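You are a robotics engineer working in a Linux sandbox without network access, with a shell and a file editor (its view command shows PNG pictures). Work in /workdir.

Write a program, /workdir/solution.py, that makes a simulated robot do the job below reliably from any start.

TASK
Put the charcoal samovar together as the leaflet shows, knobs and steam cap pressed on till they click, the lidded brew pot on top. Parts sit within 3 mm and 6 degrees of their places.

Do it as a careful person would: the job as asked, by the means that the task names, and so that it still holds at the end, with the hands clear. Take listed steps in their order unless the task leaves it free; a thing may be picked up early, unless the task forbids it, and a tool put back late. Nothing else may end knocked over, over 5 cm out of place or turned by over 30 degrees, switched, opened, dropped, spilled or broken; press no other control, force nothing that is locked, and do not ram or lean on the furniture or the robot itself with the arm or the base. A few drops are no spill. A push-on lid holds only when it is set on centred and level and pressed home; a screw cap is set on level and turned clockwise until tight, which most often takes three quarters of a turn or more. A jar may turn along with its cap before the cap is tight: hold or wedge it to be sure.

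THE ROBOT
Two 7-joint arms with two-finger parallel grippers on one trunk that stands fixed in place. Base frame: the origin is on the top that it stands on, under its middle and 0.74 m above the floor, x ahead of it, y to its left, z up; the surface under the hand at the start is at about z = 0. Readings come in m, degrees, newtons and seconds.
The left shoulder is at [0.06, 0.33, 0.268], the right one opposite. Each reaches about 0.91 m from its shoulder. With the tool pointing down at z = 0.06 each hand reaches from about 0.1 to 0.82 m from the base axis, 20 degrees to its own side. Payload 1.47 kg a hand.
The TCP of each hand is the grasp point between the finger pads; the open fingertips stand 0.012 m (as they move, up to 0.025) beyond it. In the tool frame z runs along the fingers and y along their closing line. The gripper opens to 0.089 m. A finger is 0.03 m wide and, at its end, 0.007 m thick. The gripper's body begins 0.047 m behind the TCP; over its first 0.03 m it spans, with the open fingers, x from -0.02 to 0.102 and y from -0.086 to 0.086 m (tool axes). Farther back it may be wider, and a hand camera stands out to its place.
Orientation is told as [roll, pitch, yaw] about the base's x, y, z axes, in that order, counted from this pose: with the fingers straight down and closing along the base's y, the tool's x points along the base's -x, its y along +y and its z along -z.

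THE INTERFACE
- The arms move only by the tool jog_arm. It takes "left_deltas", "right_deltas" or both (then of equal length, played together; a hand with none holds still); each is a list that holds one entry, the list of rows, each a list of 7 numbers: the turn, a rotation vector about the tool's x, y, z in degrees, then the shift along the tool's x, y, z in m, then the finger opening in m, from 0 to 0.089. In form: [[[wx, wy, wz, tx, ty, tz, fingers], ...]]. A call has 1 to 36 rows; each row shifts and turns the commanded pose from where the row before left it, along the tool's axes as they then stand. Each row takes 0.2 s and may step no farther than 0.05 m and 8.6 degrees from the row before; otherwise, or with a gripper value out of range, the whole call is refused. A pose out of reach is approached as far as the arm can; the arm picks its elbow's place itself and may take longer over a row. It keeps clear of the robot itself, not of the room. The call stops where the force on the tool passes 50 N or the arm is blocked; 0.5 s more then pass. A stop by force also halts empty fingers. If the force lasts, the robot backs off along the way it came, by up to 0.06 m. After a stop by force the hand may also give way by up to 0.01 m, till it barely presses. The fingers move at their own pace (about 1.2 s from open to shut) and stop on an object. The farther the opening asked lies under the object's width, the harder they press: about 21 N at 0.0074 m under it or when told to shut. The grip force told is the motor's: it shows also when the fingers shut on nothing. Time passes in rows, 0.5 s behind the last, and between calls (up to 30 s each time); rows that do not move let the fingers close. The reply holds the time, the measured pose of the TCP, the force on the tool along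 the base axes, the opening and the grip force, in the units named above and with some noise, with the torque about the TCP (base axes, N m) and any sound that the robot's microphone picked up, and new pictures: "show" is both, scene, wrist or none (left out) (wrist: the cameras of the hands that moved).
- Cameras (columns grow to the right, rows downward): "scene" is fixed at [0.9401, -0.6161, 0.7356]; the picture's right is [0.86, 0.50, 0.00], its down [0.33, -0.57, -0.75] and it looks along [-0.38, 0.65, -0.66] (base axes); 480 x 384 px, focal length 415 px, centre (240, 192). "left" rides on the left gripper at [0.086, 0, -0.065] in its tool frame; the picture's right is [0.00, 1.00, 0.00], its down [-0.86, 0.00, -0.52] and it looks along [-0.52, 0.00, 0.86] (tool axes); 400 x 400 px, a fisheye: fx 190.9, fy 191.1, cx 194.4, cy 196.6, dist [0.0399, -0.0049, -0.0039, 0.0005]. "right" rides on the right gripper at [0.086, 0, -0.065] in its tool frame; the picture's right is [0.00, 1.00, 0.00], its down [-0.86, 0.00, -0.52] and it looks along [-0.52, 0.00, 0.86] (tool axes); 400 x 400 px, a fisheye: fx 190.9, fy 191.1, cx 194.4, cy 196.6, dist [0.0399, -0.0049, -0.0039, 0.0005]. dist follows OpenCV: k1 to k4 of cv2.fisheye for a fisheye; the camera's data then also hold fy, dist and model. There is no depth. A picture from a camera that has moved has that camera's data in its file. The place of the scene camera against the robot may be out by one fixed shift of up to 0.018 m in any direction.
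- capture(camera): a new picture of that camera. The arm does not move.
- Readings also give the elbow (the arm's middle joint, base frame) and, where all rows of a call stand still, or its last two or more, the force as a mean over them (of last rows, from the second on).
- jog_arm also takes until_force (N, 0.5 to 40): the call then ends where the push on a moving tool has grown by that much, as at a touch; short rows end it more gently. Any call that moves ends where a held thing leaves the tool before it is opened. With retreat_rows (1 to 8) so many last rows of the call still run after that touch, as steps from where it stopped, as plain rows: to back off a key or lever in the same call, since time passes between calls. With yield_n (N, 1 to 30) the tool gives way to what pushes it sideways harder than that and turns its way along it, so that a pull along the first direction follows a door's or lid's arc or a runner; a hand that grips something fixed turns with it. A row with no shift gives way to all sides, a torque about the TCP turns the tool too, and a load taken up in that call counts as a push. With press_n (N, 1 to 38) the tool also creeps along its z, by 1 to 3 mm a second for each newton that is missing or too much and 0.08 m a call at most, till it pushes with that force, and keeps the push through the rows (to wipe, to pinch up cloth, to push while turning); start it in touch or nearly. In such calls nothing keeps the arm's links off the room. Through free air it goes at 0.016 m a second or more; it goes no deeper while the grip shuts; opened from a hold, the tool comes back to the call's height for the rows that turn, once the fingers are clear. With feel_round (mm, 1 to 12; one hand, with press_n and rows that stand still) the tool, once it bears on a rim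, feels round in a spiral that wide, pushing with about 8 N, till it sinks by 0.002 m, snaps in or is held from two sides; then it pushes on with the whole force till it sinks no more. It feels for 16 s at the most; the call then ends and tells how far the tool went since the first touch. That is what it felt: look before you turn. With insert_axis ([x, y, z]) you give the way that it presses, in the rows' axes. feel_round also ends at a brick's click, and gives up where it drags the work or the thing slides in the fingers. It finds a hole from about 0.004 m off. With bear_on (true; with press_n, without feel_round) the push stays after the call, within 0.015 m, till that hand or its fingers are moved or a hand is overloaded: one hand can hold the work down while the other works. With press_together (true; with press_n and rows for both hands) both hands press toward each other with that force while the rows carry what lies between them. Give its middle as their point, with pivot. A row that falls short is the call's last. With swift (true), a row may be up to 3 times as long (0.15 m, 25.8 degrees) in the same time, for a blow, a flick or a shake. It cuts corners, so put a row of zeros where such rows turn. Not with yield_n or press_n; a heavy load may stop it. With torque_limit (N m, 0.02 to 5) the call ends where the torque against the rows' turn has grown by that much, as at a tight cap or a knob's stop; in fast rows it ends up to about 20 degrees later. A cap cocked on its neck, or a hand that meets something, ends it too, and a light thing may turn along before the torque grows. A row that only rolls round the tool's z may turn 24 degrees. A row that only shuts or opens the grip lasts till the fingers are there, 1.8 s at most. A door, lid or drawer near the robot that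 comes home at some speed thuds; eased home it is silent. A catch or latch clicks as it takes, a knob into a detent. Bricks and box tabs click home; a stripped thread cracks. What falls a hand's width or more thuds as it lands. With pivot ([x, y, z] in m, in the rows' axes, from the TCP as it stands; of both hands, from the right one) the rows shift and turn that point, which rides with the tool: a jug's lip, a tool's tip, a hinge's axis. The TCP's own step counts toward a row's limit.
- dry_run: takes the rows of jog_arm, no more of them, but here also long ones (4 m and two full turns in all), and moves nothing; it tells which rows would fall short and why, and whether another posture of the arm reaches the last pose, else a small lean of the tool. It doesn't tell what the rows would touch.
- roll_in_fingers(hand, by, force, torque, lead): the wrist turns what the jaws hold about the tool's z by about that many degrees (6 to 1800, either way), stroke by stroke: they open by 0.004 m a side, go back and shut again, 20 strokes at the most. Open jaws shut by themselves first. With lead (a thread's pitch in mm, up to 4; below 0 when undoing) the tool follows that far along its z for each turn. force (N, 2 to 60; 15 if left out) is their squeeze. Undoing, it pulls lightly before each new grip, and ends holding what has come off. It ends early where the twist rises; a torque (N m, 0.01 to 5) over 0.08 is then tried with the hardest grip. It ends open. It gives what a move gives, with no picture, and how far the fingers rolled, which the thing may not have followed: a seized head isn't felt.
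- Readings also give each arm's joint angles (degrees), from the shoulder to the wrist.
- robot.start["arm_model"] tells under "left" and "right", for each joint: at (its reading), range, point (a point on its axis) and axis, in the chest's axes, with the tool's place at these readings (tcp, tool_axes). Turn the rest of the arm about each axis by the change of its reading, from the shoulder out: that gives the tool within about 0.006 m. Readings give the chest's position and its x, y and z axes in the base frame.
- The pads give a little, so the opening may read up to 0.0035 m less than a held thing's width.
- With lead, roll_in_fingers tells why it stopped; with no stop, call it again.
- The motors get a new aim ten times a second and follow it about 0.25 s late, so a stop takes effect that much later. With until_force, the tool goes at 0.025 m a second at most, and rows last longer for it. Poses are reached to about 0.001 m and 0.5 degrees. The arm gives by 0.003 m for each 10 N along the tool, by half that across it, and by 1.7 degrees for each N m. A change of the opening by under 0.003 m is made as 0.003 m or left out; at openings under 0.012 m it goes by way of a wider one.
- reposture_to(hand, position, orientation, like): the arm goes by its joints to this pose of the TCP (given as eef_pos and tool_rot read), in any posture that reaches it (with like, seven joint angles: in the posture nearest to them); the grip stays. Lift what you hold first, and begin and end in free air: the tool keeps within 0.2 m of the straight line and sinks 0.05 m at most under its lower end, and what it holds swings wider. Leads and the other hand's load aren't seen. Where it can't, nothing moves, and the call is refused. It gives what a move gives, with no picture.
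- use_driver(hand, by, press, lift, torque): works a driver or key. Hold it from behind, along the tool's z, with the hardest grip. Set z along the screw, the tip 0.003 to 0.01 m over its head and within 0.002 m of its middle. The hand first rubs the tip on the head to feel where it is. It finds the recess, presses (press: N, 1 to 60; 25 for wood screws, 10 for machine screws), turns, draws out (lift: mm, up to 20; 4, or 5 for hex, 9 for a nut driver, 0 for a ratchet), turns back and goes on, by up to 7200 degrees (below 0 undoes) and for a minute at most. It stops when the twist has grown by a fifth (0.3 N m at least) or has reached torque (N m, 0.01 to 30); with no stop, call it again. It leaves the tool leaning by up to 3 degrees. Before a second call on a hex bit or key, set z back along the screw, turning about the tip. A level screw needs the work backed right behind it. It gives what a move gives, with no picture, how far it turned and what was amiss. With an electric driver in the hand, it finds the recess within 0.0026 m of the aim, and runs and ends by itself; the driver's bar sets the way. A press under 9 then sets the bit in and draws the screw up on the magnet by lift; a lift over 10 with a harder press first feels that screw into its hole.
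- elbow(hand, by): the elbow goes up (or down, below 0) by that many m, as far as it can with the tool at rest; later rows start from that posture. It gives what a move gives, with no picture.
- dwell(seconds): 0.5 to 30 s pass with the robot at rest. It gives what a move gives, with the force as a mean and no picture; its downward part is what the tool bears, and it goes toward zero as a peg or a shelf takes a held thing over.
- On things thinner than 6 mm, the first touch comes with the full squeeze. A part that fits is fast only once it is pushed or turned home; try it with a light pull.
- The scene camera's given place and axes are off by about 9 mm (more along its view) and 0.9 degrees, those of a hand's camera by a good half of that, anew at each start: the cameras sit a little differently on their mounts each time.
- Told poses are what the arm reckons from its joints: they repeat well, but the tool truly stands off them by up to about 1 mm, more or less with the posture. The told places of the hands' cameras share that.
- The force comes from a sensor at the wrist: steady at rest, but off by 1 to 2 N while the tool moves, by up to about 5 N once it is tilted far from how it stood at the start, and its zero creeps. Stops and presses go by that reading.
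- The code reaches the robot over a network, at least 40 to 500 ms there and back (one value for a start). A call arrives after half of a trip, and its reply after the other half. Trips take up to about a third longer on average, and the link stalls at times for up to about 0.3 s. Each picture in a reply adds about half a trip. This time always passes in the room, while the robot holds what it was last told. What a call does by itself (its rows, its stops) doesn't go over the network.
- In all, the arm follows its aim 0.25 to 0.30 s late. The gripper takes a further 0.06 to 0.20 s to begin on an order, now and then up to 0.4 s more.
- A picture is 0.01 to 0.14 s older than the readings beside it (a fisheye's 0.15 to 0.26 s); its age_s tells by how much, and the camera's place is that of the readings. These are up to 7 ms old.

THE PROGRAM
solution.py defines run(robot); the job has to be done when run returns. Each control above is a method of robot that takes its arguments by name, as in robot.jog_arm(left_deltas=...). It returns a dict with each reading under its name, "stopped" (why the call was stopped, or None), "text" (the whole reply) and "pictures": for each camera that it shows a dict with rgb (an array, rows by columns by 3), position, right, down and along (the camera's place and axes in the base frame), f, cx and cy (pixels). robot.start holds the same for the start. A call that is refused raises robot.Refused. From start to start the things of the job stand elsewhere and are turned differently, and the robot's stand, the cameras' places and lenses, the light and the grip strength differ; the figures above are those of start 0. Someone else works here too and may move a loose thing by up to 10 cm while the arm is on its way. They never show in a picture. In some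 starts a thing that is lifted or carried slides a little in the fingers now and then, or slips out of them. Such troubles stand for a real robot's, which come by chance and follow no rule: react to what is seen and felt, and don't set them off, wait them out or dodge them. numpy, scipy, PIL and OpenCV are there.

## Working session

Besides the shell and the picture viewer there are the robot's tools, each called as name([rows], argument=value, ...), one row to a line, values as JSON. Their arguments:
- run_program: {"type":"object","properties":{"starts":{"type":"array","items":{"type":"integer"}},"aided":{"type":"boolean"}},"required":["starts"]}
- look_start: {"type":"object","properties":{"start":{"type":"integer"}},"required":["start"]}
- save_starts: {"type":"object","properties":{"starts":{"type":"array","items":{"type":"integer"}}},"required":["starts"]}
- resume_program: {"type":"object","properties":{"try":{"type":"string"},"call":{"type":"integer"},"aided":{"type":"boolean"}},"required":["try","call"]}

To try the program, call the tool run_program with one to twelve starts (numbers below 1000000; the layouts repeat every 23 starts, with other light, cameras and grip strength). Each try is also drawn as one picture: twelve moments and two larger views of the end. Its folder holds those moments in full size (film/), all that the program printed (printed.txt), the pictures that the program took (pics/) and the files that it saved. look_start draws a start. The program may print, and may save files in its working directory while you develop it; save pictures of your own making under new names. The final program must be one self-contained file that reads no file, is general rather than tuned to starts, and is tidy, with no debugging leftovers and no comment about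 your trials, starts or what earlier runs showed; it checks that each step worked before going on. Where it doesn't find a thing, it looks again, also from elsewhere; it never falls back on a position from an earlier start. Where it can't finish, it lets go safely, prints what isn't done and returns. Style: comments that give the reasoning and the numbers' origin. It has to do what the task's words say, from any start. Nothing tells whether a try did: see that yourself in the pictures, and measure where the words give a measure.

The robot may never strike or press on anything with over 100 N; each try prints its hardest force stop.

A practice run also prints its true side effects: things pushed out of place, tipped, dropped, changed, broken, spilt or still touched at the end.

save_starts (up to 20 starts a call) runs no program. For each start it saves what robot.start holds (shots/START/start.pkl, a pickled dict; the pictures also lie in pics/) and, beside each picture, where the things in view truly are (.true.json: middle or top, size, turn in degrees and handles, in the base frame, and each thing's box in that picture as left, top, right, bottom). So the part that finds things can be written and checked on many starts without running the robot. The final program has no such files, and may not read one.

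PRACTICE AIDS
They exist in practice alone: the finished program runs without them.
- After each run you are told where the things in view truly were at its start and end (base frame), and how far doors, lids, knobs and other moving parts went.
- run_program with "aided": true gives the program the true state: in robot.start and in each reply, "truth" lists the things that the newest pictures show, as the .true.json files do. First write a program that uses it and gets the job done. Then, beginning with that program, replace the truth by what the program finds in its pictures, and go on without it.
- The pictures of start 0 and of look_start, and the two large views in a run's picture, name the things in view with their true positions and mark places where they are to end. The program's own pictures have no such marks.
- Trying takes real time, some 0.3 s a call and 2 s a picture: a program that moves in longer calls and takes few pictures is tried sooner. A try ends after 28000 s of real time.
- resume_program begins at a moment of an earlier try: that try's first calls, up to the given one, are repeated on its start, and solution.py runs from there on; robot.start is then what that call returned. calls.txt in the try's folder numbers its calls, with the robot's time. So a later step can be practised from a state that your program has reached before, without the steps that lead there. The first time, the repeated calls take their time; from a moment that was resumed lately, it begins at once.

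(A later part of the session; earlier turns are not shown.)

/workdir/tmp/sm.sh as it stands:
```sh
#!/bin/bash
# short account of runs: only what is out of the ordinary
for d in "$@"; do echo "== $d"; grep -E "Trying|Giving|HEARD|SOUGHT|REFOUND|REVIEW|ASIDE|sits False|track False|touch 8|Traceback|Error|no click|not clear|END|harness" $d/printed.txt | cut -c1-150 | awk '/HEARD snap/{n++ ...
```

```bash
cd /workdir && grep -vE "track True|  press |REVIEW" runs/024_start79/printed.txt | cut -c1-150 | head -48; tmp/sm.sh runs/024_start70 runs/024_start77 runs/024_start88
```

```text
[  24    31s] calibrated left [ 1.1 -1.6  2.1] [-0.4  0.1 -0.1] [[0.64, 5865.99], [0.62, 1049.35]] d[ 1.7 -0.5  0. ] yaw0.2
[  48    72s] calibrated right [-3.7  3.7  4.9] [-0.7  0.3 -0.5] [[0.68, 5775.51], [0.66, 1024.18]] d[-0.5 -2.1 -0. ] yaw-0.3
[  48    72s]    samovar [506.  -77.7  75. ] tilt 0 yaw -15
[  48    72s]    leaflet [201.5 -67.2 132.5] tilt 0 yaw 91
[  48    72s]    holders and rails [ 584.2 -380.7   19.5] tilt 0 yaw 91
[  48    72s]    board [ 584.2 -380.7    5. ] tilt 0 yaw 91
[  48    72s]    board [550.1 164.2   5. ] tilt 0 yaw 98
[  48    72s]    ring lid [415.1 277.5  24.5] tilt 11 yaw -74
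[  48    72s]    flue [ 428.3 -496.8   72. ] tilt 0 yaw 18
[  48    72s]    brew pot [672.   77.2  37.6] tilt 1 yaw 84
[  48    72s]    crown [533.6 297.3  23.9] tilt 20 yaw 32
[  48    72s]    pot lid [620.1 196.4  24.2] tilt 1 yaw 4
[  48    72s]    tap key [ 628.5 -298.5   36.9] tilt 1 yaw 69
[  48    72s]    wooden grip [ 430.6 -366.4   19. ] tilt 89 yaw -1
[  48    72s]    wooden grip [ 692.2 -357.2   16.6] tilt 91 yaw 163
[  48    72s]    lid knob [ 573.6 -371.    21.6] tilt 176 yaw 16
[  48    72s]    lid knob [ 382.6 -435.9   18.9] tilt 16 yaw 3
[  48    72s]    steam cap [ 516.9 -473.3   19.4] tilt 7 yaw 4
[  48    72s] -- step 0 wooden grip
[  59   123s] examine wooden grip [ 694.5 -356.9    8.4] merit 0.81 d[-1.5 -0.9 -0.6] yaw-0.5 tilt 0.3
[  59   123s] NO PLAN
Trying again: no hand can get at the wooden grip.
[  59   123s] -- step 0 wooden grip
[  71   155s] examine wooden grip [ 694.5 -356.7    8.6] merit 0.84 d[-1.5 -0.7 -0.4] yaw-0.6 tilt -0.6
[  71   155s] NO PLAN
Trying again: no hand can get at the wooden grip.
[  71   155s] -- step 0 wooden grip
[  83   186s] examine wooden grip [ 694.6 -356.9    8.3] merit 0.86 d[-1.4 -0.9 -0.7] yaw-0.7 tilt 0.2
[  83   186s] NO PLAN
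Trying again: no hand can get at the wooden grip.
[ 116   237s] REFOUND [506.2 -78.   -0. ] [[0.71, 3342.46], [0.66, 569.62]] d[-0.3 -2.4 -0. ] yaw-0.3
[ 116   237s] -- step 0 wooden grip
[ 127   282s] examine wooden grip [ 694.5 -356.9    8.5] merit 0.85 d[-1.5 -0.9 -0.5] yaw-0.6 tilt -0.5
[ 127   282s] NO PLAN
Trying again: no hand can get at the wooden grip.
[ 127   282s] -- step 0 wooden grip
[ 139   313s] examine wooden grip [ 694.6 -356.9    8.7] merit 0.82 d[-1.4 -0.9 -0.3] yaw-0.5 tilt -0.4
[ 139   313s] NO PLAN
Trying again: no hand can get at the wooden grip.
[ 139   313s] -- step 0 wooden grip
[ 151   345s] examine wooden grip [ 694.6 -356.9    8.5] merit 0.86 d[-1.4 -0.9 -0.5] yaw-0.7 tilt 0.1
[ 151   345s] NO PLAN
Trying again: no hand can get at the wooden grip.
[ 184   397s] REFOUND [506.1 -77.8   0. ] [[0.7, 3345.88], [0.63, 566.13]] d[-0.4 -2.2  0. ] yaw-0.3
[ 184   397s] -- step 0 wooden grip
[ 195   441s] examine wooden grip [ 694.7 -356.8    8.6] merit 0.81 d[-1.3 -0.8 -0.4] yaw-0.4 tilt 0.6
[ 195   441s] NO PLAN
Trying again: no hand can get at the wooden grip.
== runs/024_start70
[ 152   294s]     touch 8 short by [-0.4 -0.2  7.3] F [0.7 0.  1.1]
[ 171   326s] plan flue ASIDE tilt 180 right cost 1.8 lean 40 50 w 32.0 open 52 44 gcost 0.35
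[ 370   725s] plan lid knob ASIDE tilt 85 right cost 0.4 lean 7 5 w 19.6 open 40 32 gcost 0.11
[ 401   781s] plan lid knob ASIDE tilt 14 right cost 2.1 lean 48 26 w 19.6 open 40 32 gcost 0.53
[ 568  1139s] END {'reposture_to': array([118. , 351. , 392.8]), 'capture': array([134. ,  89.7,   0. ]), 'jog_arm': array([316. , 817.3, 745.8])} pic
snaps 3
== runs/024_start77
[ 164   390s]     touch 8 short by [0.2 0.1 7.3] F [-0.7 -0.8  0.5]
[ 367   850s] SOUGHT lid knob [ 584.8 -375.7   21.2]
[ 526  1231s] END {'reposture_to': array([108. , 363.6, 410.1]), 'capture': array([119., 118.,   0.]), 'jog_arm': array([299. , 891. , 820.6])} pictur
snaps 3
== runs/024_start88
[ 165   356s]     touch 8 short by [0.3 0.2 7.3] F [-0.7 -0.2  0.2]
[ 187   400s] plan flue ASIDE tilt 0 left cost 1.8 lean 37 60 w 32.0 open 52 44 gcost 0.00
[ 327   753s]     touch 8 short by [ 0.4 -0.3  7.2] F [-0.9 -0.3  0.9]
[ 353   817s] plan lid knob ASIDE tilt 85 left cost 0.6 lean 7 5 w 19.6 open 40 32 gcost 0.12
[ 436  1042s] plan lid knob ASIDE tilt 14 right cost 1.4 lean 30 35 w 19.6 open 40 32 gcost 0.24
[ 447  1079s] HEARD thud
Trying again: the lid knob slipped out of the fingers.
[ 474  1144s] SOUGHT lid knob [ 595.4 -368.2    9.2]
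[ 485  1171s] plan lid knob ASIDE tilt 85 right cost 3.1 lean 6 5 w 17.2 open 23 29 gcost 1.14
[ 515  1237s] plan lid knob ASIDE tilt 14 right cost 1.8 lean 44 25 w 19.6 open 40 32 gcost 0.53
[ 692  1660s] END {'reposture_to': array([148. , 551. , 528.9]), 'capture': array([154. , 144.5,   0. ]), 'jog_arm': array([ 389. , 1233.7, 1131.3])} 
snaps 3
```

```bash
cd /workdir; ls; wc -l src/*; cat src/45_find.py
```

```text
__pycache__
build.sh
dev.py
dev.sh
dv.py
ex.py
mb.py
pics
py
runs
shots
sol.py
solution.py
src
start0
tmp
vis.py
   267 src/10_geometry.py
    65 src/20_hand.py
   145 src/30_things.py
   317 src/40_sight.py
   220 src/45_find.py
   204 src/50_arm.py
   130 src/55_scene.py
   304 src/60_plan.py
   440 src/70_job.py
  2092 total
# ---------------------------------------------------------------- finding the things

def level(shift, twist):
    """The leeway of a thing that stands upright at a known height."""
    return np.array([shift, shift, 0, 0, 0, twist], float)


def loose(shift, twist):
    return np.array([shift] * 3 + [twist] * 3, float)


def find_standing(kind, evidence, low, high, step, yaws):
    """The best place for a thing that stands on the table, from a grid of places and the yaws."""
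    spots = at_height(lattice(low, high, step).reshape(-1, 2), kind.middle[2])
    middles = np.repeat(spots, len(yaws), 0)
    turns = np.tile([turn(Z * yaw) for yaw in yaws], (len(spots), 1, 1))
    return climb(kind, middles, turns, evidence, level(0.6 * step, 6 * (len(yaws) > 1)), keep=1)[0]


def spun(thing, yaw):
    """The thing turned about its own axis."""
    return Thing(thing.kind, thing.pose @ Pose(R=turn(Z * yaw)))


def find_samovar(kind, views, others, near, calibrate=False):
    """The samovar, as far as it is built, within a good 10 cm of a place. With calibrate, the mounts of the cameras
    are corrected on it. The round body comes first, since the thin forks can't be matched till all else is right."""
    evidence = [Evidence(view, others) for view in views]
    body = find_standing(BODY if calibrate else kind, evidence, near[:2] - 0.12, near[:2] + 0.13, 0.02, [0])
    body = fit(Thing(BODY, body.pose), views, others, level(0.02, 0), (16, 12, 10, 8, 6, 5, 4, 3), calibrate=calibrate)
    evidence = [Evidence(view, others, body.middle, kind.radius) for view in views]
    samovar = max((spun(Thing(kind, body.pose), yaw) for yaw in range(0, 360, 2)), key=lambda s: match(s, evidence))
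    return fit(samovar, views, others, level(0.005, 3), (5, 4, 3, 2, 2, 1.5, 1.5), calibrate=calibrate)


def find_leaflet(evidence, others):
    """It stands between the arms and faces away from the robot."""
    leaflet = find_standing(LEAFLET, evidence, (0.12, -0.2), (0.36, 0.2), 0.04, range(60, 121, 15))
    # Its printed frame makes rival edges, so the fit is begun from several places.
    views = [e.view for e in evidence]
    fits = [fit(Thing(LEAFLET, leaflet.pose.nudged(np.array([x, y, 0, 0, 0, yaw]))), views, others, level(0.03, 8),
                (12, 8, 5, 3, 2)) for x, y, yaw in ((0, 0, 0), (0.01, 0.02, 4), (0.01, -0.02, -4))]
    return max(fits, key=lambda thing: support(thing, views, others)[0])


def find_boards(evidence, others):
    """Wood on wood shows by its edges alone: the pictures are laid flat on the table, and on either side of
    the robot the rectangle with the clearest four sides is a board."""
    cell, views, boards = 0.002, [e.view for e in evidence], []
    for side in (-1, 1):
        corner = np.array([0.52 - 0.32, side * 0.27 - 0.32])
        points = at_height(lattice(corner, corner + 0.639, cell), BOARD_TOP * MM)
        slopes, count = 0, 0
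        for e in evidence:
            seen = ndimage.binary_erosion(e.read(e.pose.inv(points), WOOD)[1], iterations=2)[..., None]
            flat = tones(sample(e.view.image, e.view.project(points)))
            slopes, count = slopes + np.stack(np.gradient(flat, axis=(1, 0))) * seen, count + seen
        slopes = np.clip(slopes / (count + 0.5), -0.06, 0.06).astype(np.float32)
        size, best = slopes.shape[1:3], (-1, None)
        half = np.round(np.array(BOARD_HALF) * MM / cell).astype(int)
        for yaw in np.arange(0, 180, 1.5):
            warp = cv2.getRotationMatrix2D((size[1] / 2, size[0] / 2), yaw, 1)
            score = 0
            for k, normal in enumerate(turn(Z * yaw).T[:2]):
                across = cv2.warpAffine(np.float32(normal[0] * slopes[0] + normal[1] * slopes[1]), warp, size)
                window = (1, 2 * half[1]) if k == 0 else (2 * half[0], 1)
                clear = np.linalg.norm(cv2.blur(across, window, borderType=cv2.BORDER_CONSTANT), axis=2) ** 0.5
                score = score + np.roll(clear, half[k], 1 - k) + np.roll(clear, -half[k], 1 - k)
            score[:half[1]] = score[-half[1]:] = score[:, :half[0]] = score[:, -half[0]:] = 0
            row, column = np.unravel_index(score.argmax(), size)
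            spot = corner + cell * cv2.invertAffineTransform(warp) @ (column, row, 1)
            best = max(best, (score.max(), Pose([*spot, 0], turn(Z * yaw))), key=lambda b: b[0])
        boards.append(fit(Thing(BOARD, best[1]), views, others, level(0.003, 1), (3, 2)))
    return boards


def find_fixtures(boards, views, others):
    """The holders and rails are on one of the boards, one way round or the other."""
    guesses = [spun(Thing(FIXTURES, board.pose), yaw) for board in boards for yaw in (0, 180)]
    return max(guesses, key=lambda guess: support(guess, views, others)[0])


def rest_turns(kind):
    """Ways in which a part may be turned to start a search from: upright, upside down and lying."""
    tips = [np.eye(3)] + [turn(X * 180)] * (not kind.reversible)
    turns = [tip @ turn(Z * yaw) for tip in tips for yaw in range(0, kind.period or 1, 20)]
    return np.array(turns + [turn(Z * yaw) @ turn(X * 90) @ turn(Z * roll)
                             for yaw in range(0, 180 if kind.reversible else 360, 20)
                             for roll in range(0, kind.period or 1, 45)])


def search(kind, spot, evidence, shift, ground):
    """The ways in which a part may lie near the spot, by colour, the best first."""
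    turns = rest_turns(kind)
    spots = spot + shift * np.array([(0, 0, 0), X, Y, -X, -Y])
    return climb(kind, np.repeat(spots, len(turns), 0), np.tile(turns, (len(spots), 1, 1)), evidence,
                 loose(shift, 14), ground)


def sightings(kind, evidence, ground, count):
    """The places where most pictures agree on the part's colour, at the heights where its middle can be."""
    cell, found = 0.004, []
    material = np.bincount(kind.dots[1], kind.dots[2].sum(0)).argmax()
    standing = kind.high[2] - kind.middle[2]
    for height in {round(min(kind.high[1], standing), 2), round(standing, 2)}:
        points = at_height(lattice(*FIELD, cell), height)
        points[..., 2] += ground(points)
        odds, seen = np.sum([e.read(e.pose.inv(points).astype(np.float32), material) for e in evidence], 0)
        # A patch of the part's own size counts, a wider field of its colour does not.
        votes, size = np.maximum(odds + 0.5 * seen, 0) / (seen + 3), min(kind.high[1], 0.025) / cell
        votes = ndimage.gaussian_filter(votes, 0.5 * size) - ndimage.gaussian_filter(votes, 2.5 * size)
        peaks = (votes == ndimage.maximum_filter(votes, 7)) & (votes > 0.05)
        found += zip(votes[peaks], points[peaks])
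    best = []
    for vote, point in sorted(found, key=lambda f: -f[0]):
        if len(best) < count and all(span(point, other) > 0.015 for _, other in best):
            best.append((vote, point))
    return best


def merit(thing, evidence, others):
    """How well the pictures bear the thing out, by its edges and its colours: over 0.4 if it is there."""
    return support(thing, [e.view for e in evidence], others)[0] * np.clip(match(thing, evidence)[1] / 0.3, 0, 1)


def find_part(kind, evidence, others, ground, ruled_out=(), least=0.4):
    """The part at the best of its sightings, or None. A true find is worth about 1, a false one up to 0.7."""
    best, most = None, least
    for vote, spot in sightings(kind, evidence, ground, 6 + len(ruled_out)):
        if any(span(spot, other) < 0.012 for other in ruled_out):
            continue
        near = [e for e in evidence if e.view.shows(e.view.project(spot))]
        part = search(kind, spot, near, 0.002 + 0.2 * kind.radius, ground)[0]
        if match(part, near)[1] > 0.1:
            part = fit(part, [e.view for e in near], others, loose(0.003, 8), (3, 2, 1.5))
            if (value := merit(part, near, others) + 0.5 * vote) > most:
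                best, most = part, value
        if most > 0.95:
            break
    return best


def turned_about_middle(thing, R):
    return Thing(thing.kind, thing.pose.nudged(np.r_[0, 0, 0, turn_of(R)], thing.kind.middle))


def difference(thing, pose):
    """How far (m) and by how many degrees the thing is off a pose, its symmetries allowed for."""
    kind, R = thing.kind, pose.R.T @ thing.pose.R
    tilt = angle(R[:, 2], Z)
    if kind.period:
        tilt = min(np.linalg.norm(turn_of(R @ turn(Z * yaw))) for yaw in range(0, 360, kind.period))
    return np.linalg.norm(thing.middle - pose(kind.middle)), min(tilt, 180 - tilt) if kind.reversible else tilt


def with_pins_found(lid, views, others):
    """The lid turned so that its pins and vent, brass on brass and too small for colour, lie on edges."""
    yaws = np.arange(0, 360, 2)
    shares = [support(spun(Thing(PINS, lid.pose), yaw), views, others + [lid])[0] for yaw in yaws]
    return spun(lid, yaws[np.argmax(shares)])


def let_down(part, ground):
    """A part that is nearly on the ground rests on it."""
    gap = (part.cloud[:, 2] - ground(part.cloud)).min()
    return Thing(part.kind, part.pose.shifted(-Z * gap * (abs(gap) < 0.0025)))


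def examine(guess, views, others, ground):
    """How a part lies that is thought to be near the guess, from close views; and the merit of that."""
    kind = guess.kind
    evidence = [Evidence(view, others, guess.middle, 1.5 * kind.radius + 0.015) for view in views]
    finds = search(kind, guess.middle, evidence, 0.002 + 0.2 * kind.radius, None if guess.aloft else ground)
    # Colour hardly tells one end from the other, and of the chunky knobs and cap not even where the axis is.
    options = finds + [turned_about_middle(found, turn(found.pose.R[:, 1] * 180)) for found in finds]
    if kind in (KNOB, CAP):
        options += [turned_about_middle(finds[0], R @ finds[0].pose.R.T) for R in rest_turns(kind)]
    guesses = []
    for option in options:
        if all(difference(option, other.pose)[1] > 25 for other in guesses):
            guesses.append(option)
    if kind is POT:
        guesses.append(spun(guesses[0], 180))

    def worth(thing):
        return support(thing, views, others)[0] + 0.5 * match(thing, evidence)[1]

    part = max((fit(start, views, others, loose(0.003, 10), (5, 4, 3, 2, 1.5)) for start in guesses + [guess]), key=worth)
    if kind is LID:
        part = fit(with_pins_found(part, views, others), views, others, loose(0.001, 2), (2, 1.5))
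    # One that is nearly on end stands exactly so, unless that fits clearly worse.
    end = Z * np.sign(part.pose.axis[2])
    upright = turned_about_middle(part, swing(part.pose.axis, end)) if angle(part.pose.axis, end) < 10 else part
    part, upright = (fit(let_down(option, ground), views, others, level(0.002, 3), (2, 1.5)) for option in (part, upright))
    part = upright if worth(upright) > worth(part) - 0.04 else part
    # A round part is counted as turned so that its y axis is level, which gives it a level closing line.
    return part if kind.period else spun(part, bearing(part.pose.R[2])), merit(part, evidence, others)


def find_load(held, view, others, lifted):
    """Where a part sits in the fingers, and the support for that. One picture tells little of its distance, so all
    but one way of shifting must be known. The pads fix it along the closing line. Till it is lifted, the ground fixes
    its height. After that it can only sink and swing, which is believed if it fits clearly better than staying put.
    The outline of a small, round part hardly shows a swing, and its reflections feign one; so there is little allowed."""
    tool, pivot = view.tool, held.pose.inv(view.tool(Z * 0.015))
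    line = tool.R[:, 1]
    forward = unit(np.cross(line, Z))
    axes = np.column_stack([forward, line, np.cross(forward, line)])
    spin = 3 * (held.kind.period == 360)
    if not lifted:
        part = fit(held, [view], others, np.array([2 * MM, 0.3 * MM, 0.2 * MM, 0.5, 1, spin]), axes=axes, pivot=pivot)
        return part, support(part, [view], others)[0]
    options = [(held, support(held, [view], others)[0])]
    twists, leeway = ((0, -9, 9), 4) if held.kind.radius > 0.025 else ((0,), 1.5)
    for sink, twist in product((0, 0.005), twists):
        slid = Thing(held.kind, held.pose.nudged(np.r_[-sink * axes[:, 2], twist * line], pivot))
        part = fit(slid, [view], others, np.array([0.5 * MM, 0.3 * MM, 2.5 * MM, 0.5, leeway, spin]), axes=axes, pivot=pivot)
        share, length = support(part, [view], others)
        options.append((part, share - (1.3 + 0.7 * bool(sink or twist)) / np.sqrt(length + 1)))
    return max(options, key=lambda option: option[1])
```

```bash
cd /workdir; cat src/30_things.py
```

```text
# ---------------------------------------------------------------- the things of the job
# All sizes are in mm and were fitted to the edges in close pictures. A part's origin is the middle of its
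# underside, with z up as it is to sit and x and y as the samovar's.

def sphere_points(n):
    z = 2 * (np.arange(n) + 0.5) / n - 1
    phi = np.arange(n) * np.pi * (3 - np.sqrt(5))
    return np.column_stack([np.sqrt(1 - z * z) * np.cos(phi), np.sqrt(1 - z * z) * np.sin(phi), z])


SIGHTS = sphere_points(200)


class Kind:
    """What all things of one kind share. period: the turn about z after which it looks the same, 0 if round.
    reversible: it looks the same end over end. cloud: surface points to keep the hand off."""

    def __init__(self, name, pieces, spacing, period=0, reversible=False):
        self.name, self.period, self.reversible = name, period, reversible
        self.shape = Shape(pieces, spacing)
        self.cloud = np.vstack([self.shape.skin(2.5 * spacing * MM)[0], self.shape.rims[0][::2]])
        self.low, self.high = self.cloud.min(0), self.cloud.max(0)
        self.middle = Z * (self.low[2] + self.high[2]) / 2
        self.radius = np.linalg.norm(self.cloud - self.middle, axis=1).max()

    @cached_property
    def dots(self):
        """A few hundred surface points, their materials, and the area each shows to each of the SIGHTS."""
        points, normals, areas, materials = self.shape.skin(np.sqrt(self.shape.skin(self.radius)[2].sum() / 300))
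        shown = []
        for sight in SIGHTS:
            eye = self.middle + sight
            reach = np.linalg.norm(points - eye, axis=1)
            first = self.shape.cast(eye, (points - eye) / reach[:, None])[0]
            shown.append(np.maximum(normals @ sight, 0) * areas * (first > reach - 0.0003))
        shown = np.array(shown, np.float32)
        used = shown.max(0) > 0
        return points[used], materials[used], shown[:, used]


class Thing:
    """A thing of some kind where it is believed to be."""

    def __init__(self, kind, pose):
        self.kind, self.pose = kind, pose

    @property
    def middle(self):
        return self.pose(self.kind.middle)

    @property
    def cloud(self):
        return self.pose(self.kind.cloud)

    @property
    def tipped(self):
        return (abs(self.pose.axis[2]) if self.kind.reversible else self.pose.axis[2]) < 0.7

    @property
    def aloft(self):
        return self.cloud[:, 2].min() > 0.05

    def cast(self, eye, rays):
        """Distance to the first hit of each ray (inf for a miss), and the material there."""
        distance, material = np.full(len(rays), np.inf), np.full(len(rays), -1)
        off = self.middle - eye
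        near = np.flatnonzero(off @ off - np.maximum(rays @ off, 0) ** 2 < (self.kind.radius + MM) ** 2)
        for batch in np.array_split(near, len(near) // 4000 + 1) if len(near) else ():
            distance[batch], material[batch] = self.kind.shape.cast(self.pose.inv(eye), rays[batch] @ self.pose.R)
        return distance, material


def samovar_body():
    return [Lathe(BRASS, [(0, 18), (32, 18), (22, 32), (22, 52), (39.3, 62.6), (57.9, 87.3), (58.5, 109.5),
                          (57.2, 127.3), (50.5, 143), (52, 147), (52, 150), (46.6, 150, TIN), (52, 120), (49, 90),
                          (42, 66.4), (19.5, 66.4), (19.5, 81), (18.9, 81), (16.4, 73), (16.4, 66.4), (0, 66.4)])]


def samovar_fittings():
    """The square plate on its four feet, the tap at -y and the two forks with their notched seats."""
    pieces = [block(BRASS, (-47.4, -47.4, 13), (47.4, 47.4, 18.5)),
              Lathe(BRASS, [(0, 67), (9.75, 67), (9.75, 90), (6.5, 90), (5.7, 87.5, BLACK), (5.7, 70), (0, 70)],
                    (0, -88, 0)),
              rod(BRASS, 3.2, (0, -40, 73.5), (0, -81, 73.5)), rod(BRASS, 3.7, (0, -95, 80.4), (0, -109.7, 70.6)),
              rod(BRASS, 3.7, (0, -109.7, 70.6), (0, -110.6, 57))]
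    pieces += [Lathe(BRASS, [(0, 0), (5.5, 0), (8, 4), (8, 9.5), (6.5, 13), (0, 13)], (x, y, 0))
               for x, y in product((-40, 40), repeat=2)]
    for R in (np.eye(3), turn(Z * 180)):
        for y in (-23.5, 23.5):
            pieces.append(rod(BRASS, 2.6, R @ (50, y, 120), R @ (95.2, y, 120)))
            pieces += [Prism(BRASS, [(88 + s * 3.5, 120), (88 + s * 7.9, 120), (88 + s * 7.9, 135), (88 + s * 3.5, 130)],
                             y - 2, y + 2, R) for s in (-1, 1)]
    return pieces


def tube(material, inner, outer, low, high, at=(0, 0, 0), axis=Z):
    return Lathe(material, [(inner, low), (outer, low), (outer, high), (inner, high), (inner, low)], at, axis)


BODY = Kind('samovar body', samovar_body(), 2)
FITTINGS = Kind('foot, tap and forks', samovar_fittings(), 2)
SAMOVAR = Kind('samovar', samovar_body() + samovar_fittings(), 2, period=360)
GRIP = Kind('wooden grip', [
    Lathe(BRASS, [(0, -27.5), (3, -27.5), (3, -20, BROWN), (6, -20), (9, -15), (9, 15), (6, 20), (3, 20, BRASS),
                  (3, 27.5), (0, 27.5)])], 1.2, reversible=True)
KEY = Kind('tap key', [
    Lathe(BRASS, [(0, 0), (2.8, 0), (4.5, 2), (4.5, 17.5), (9, 17.5), (9, 20), (3.6, 22), (0, 22)]),
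    *[tube(BRASS, 3.3, 6.9, -2.9, 2.9, (x, 0, 38.2 + z), Y) for x, z in ((9, 0), (-9, 0), (0, 8.2), (0, -8.2))]],
    1, period=180)
FLUE = Kind('flue', [
    Lathe(COPPER, [(12.8, 0), (14.8, 0), (16, 2), (16, 118), (14.8, 120), (12.8, 120, BLACK), (12.8, 0)])],
    2, reversible=True)
PINS = Kind('pins and vent', [rod(BRASS, 1.5, (40, 0, 14.5), (40, 0, 21)), rod(BRASS, 1.5, (-40, 0, 14.5), (-40, 0, 21)),
                              rod(BRASS, 3.4, (0, 40, 14.5), (0, 40, 21.2))], 0.8)
LID = Kind('ring lid', [
    Lathe(BRASS, [(19, 0), (43, 0), (46, 7), (53, 7), (54, 8.5), (54, 10), (42.4, 14), (21.6, 17.6), (21.6, 32),
                  (16.5, 32), (16.5, 3.4), (19, 0)]), *PINS.shape.pieces], 1.5, period=360)
CAP = Kind('steam cap', [
    Lathe(BRASS, [(5, 0), (8.2, 0), (8.4, 14), (7.1, 16), (3, 17.7), (0, 17.7), (0, 10, BLACK), (5, 10), (5, 0)])], 0.8)
KNOB = Kind('lid knob', [
    Lathe(BLACK, [(3, 0), (7.8, 0), (8.4, 9), (9.4, 14.3), (9.2, 18.2), (7.9, 19.7), (3, 21), (0, 21), (0, 10), (3, 10),
                  (3, 0)])], 0.8)
CROWN = Kind('crown', [
    Lathe(BRASS, [(18.5, 0), (21.9, 0), (21.9, 5.6), (29, 23.3), (29, 34), (24.4, 34), (22.6, 30), (22.6, 24),
                  (16.5, 24), (16.5, 3), (18.5, 0)])], 1.5)
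POT = Kind('brew pot', [
    Lathe(WHITE, [(0, 0), (21.2, 0), (22.5, 11.3), (26.6, 19.9), (28.9, 25.2, BLUE), (28.9, 33, WHITE), (28.6, 39.8),
                  (21.1, 52), (15.6, 52, BLACK), (15.6, 46), (24, 30), (15, 8), (0, 8)]),
    rod(WHITE, 5, (-24, 0, 20.4), (-39.6, 0, 31)), rod(WHITE, 3.3, (-39.6, 0, 31), (-47.9, 0, 50.2)),
    *[rod(WHITE, 2.9, (a[0], 0, a[1]), (b[0], 0, b[1]))
      for a, b in pairwise([(23, 44.6), (42.8, 45.2), (46.6, 32.8), (42.7, 25.9), (26, 21)])]], 1.5, period=360)
POT_LID = Kind('pot lid', [
    Lathe(WHITE, [(0, 0), (13, 0), (15, 2), (15, 7), (20, 7), (20, 9), (12, 12), (5.5, 13.5, BLUE), (6.8, 16),
                  (6.8, 24.5), (4, 26), (0, 26)])], 1.2)

BOARD_HALF, BOARD_TOP = (120, 145), 10
BOARD = Kind('board', [block(WOOD, (-BOARD_HALF[0], -BOARD_HALF[1], 0), (*BOARD_HALF, BOARD_TOP))], 3, period=180)
BOARD.cloud = BOARD.shape.rims[0]  # its top counts as ground
FIXTURES = Kind('holders and rails', [
    tube(WOOD, 16.3, 21.3, 10, 22, (-70, 90, 0)), tube(WOOD, 4.8, 10, 10, 29, (70, 90, 0)),
    *[block(WOOD, (x - 2.6, -110, 10), (x + 2.6, -80.5, 15)) for x in (-62.5, -37.5, 37.5, 62.5)]], 2)
LEAFLET = Kind('leaflet', [
    block(WHITE, (-210, -96.5, 0), (210, 96.5, 1)),
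    Prism(WHITE, [(-96.5, 0), (-93, 0), (34, 263), (31, 265)], -210, 210, turn(Z * 90))], 5, period=360)
LEAFLET.cloud = LEAFLET.cloud[LEAFLET.cloud[:, 2] > 0.025]  # parts may lie against its foot, where a touch is harmless
```

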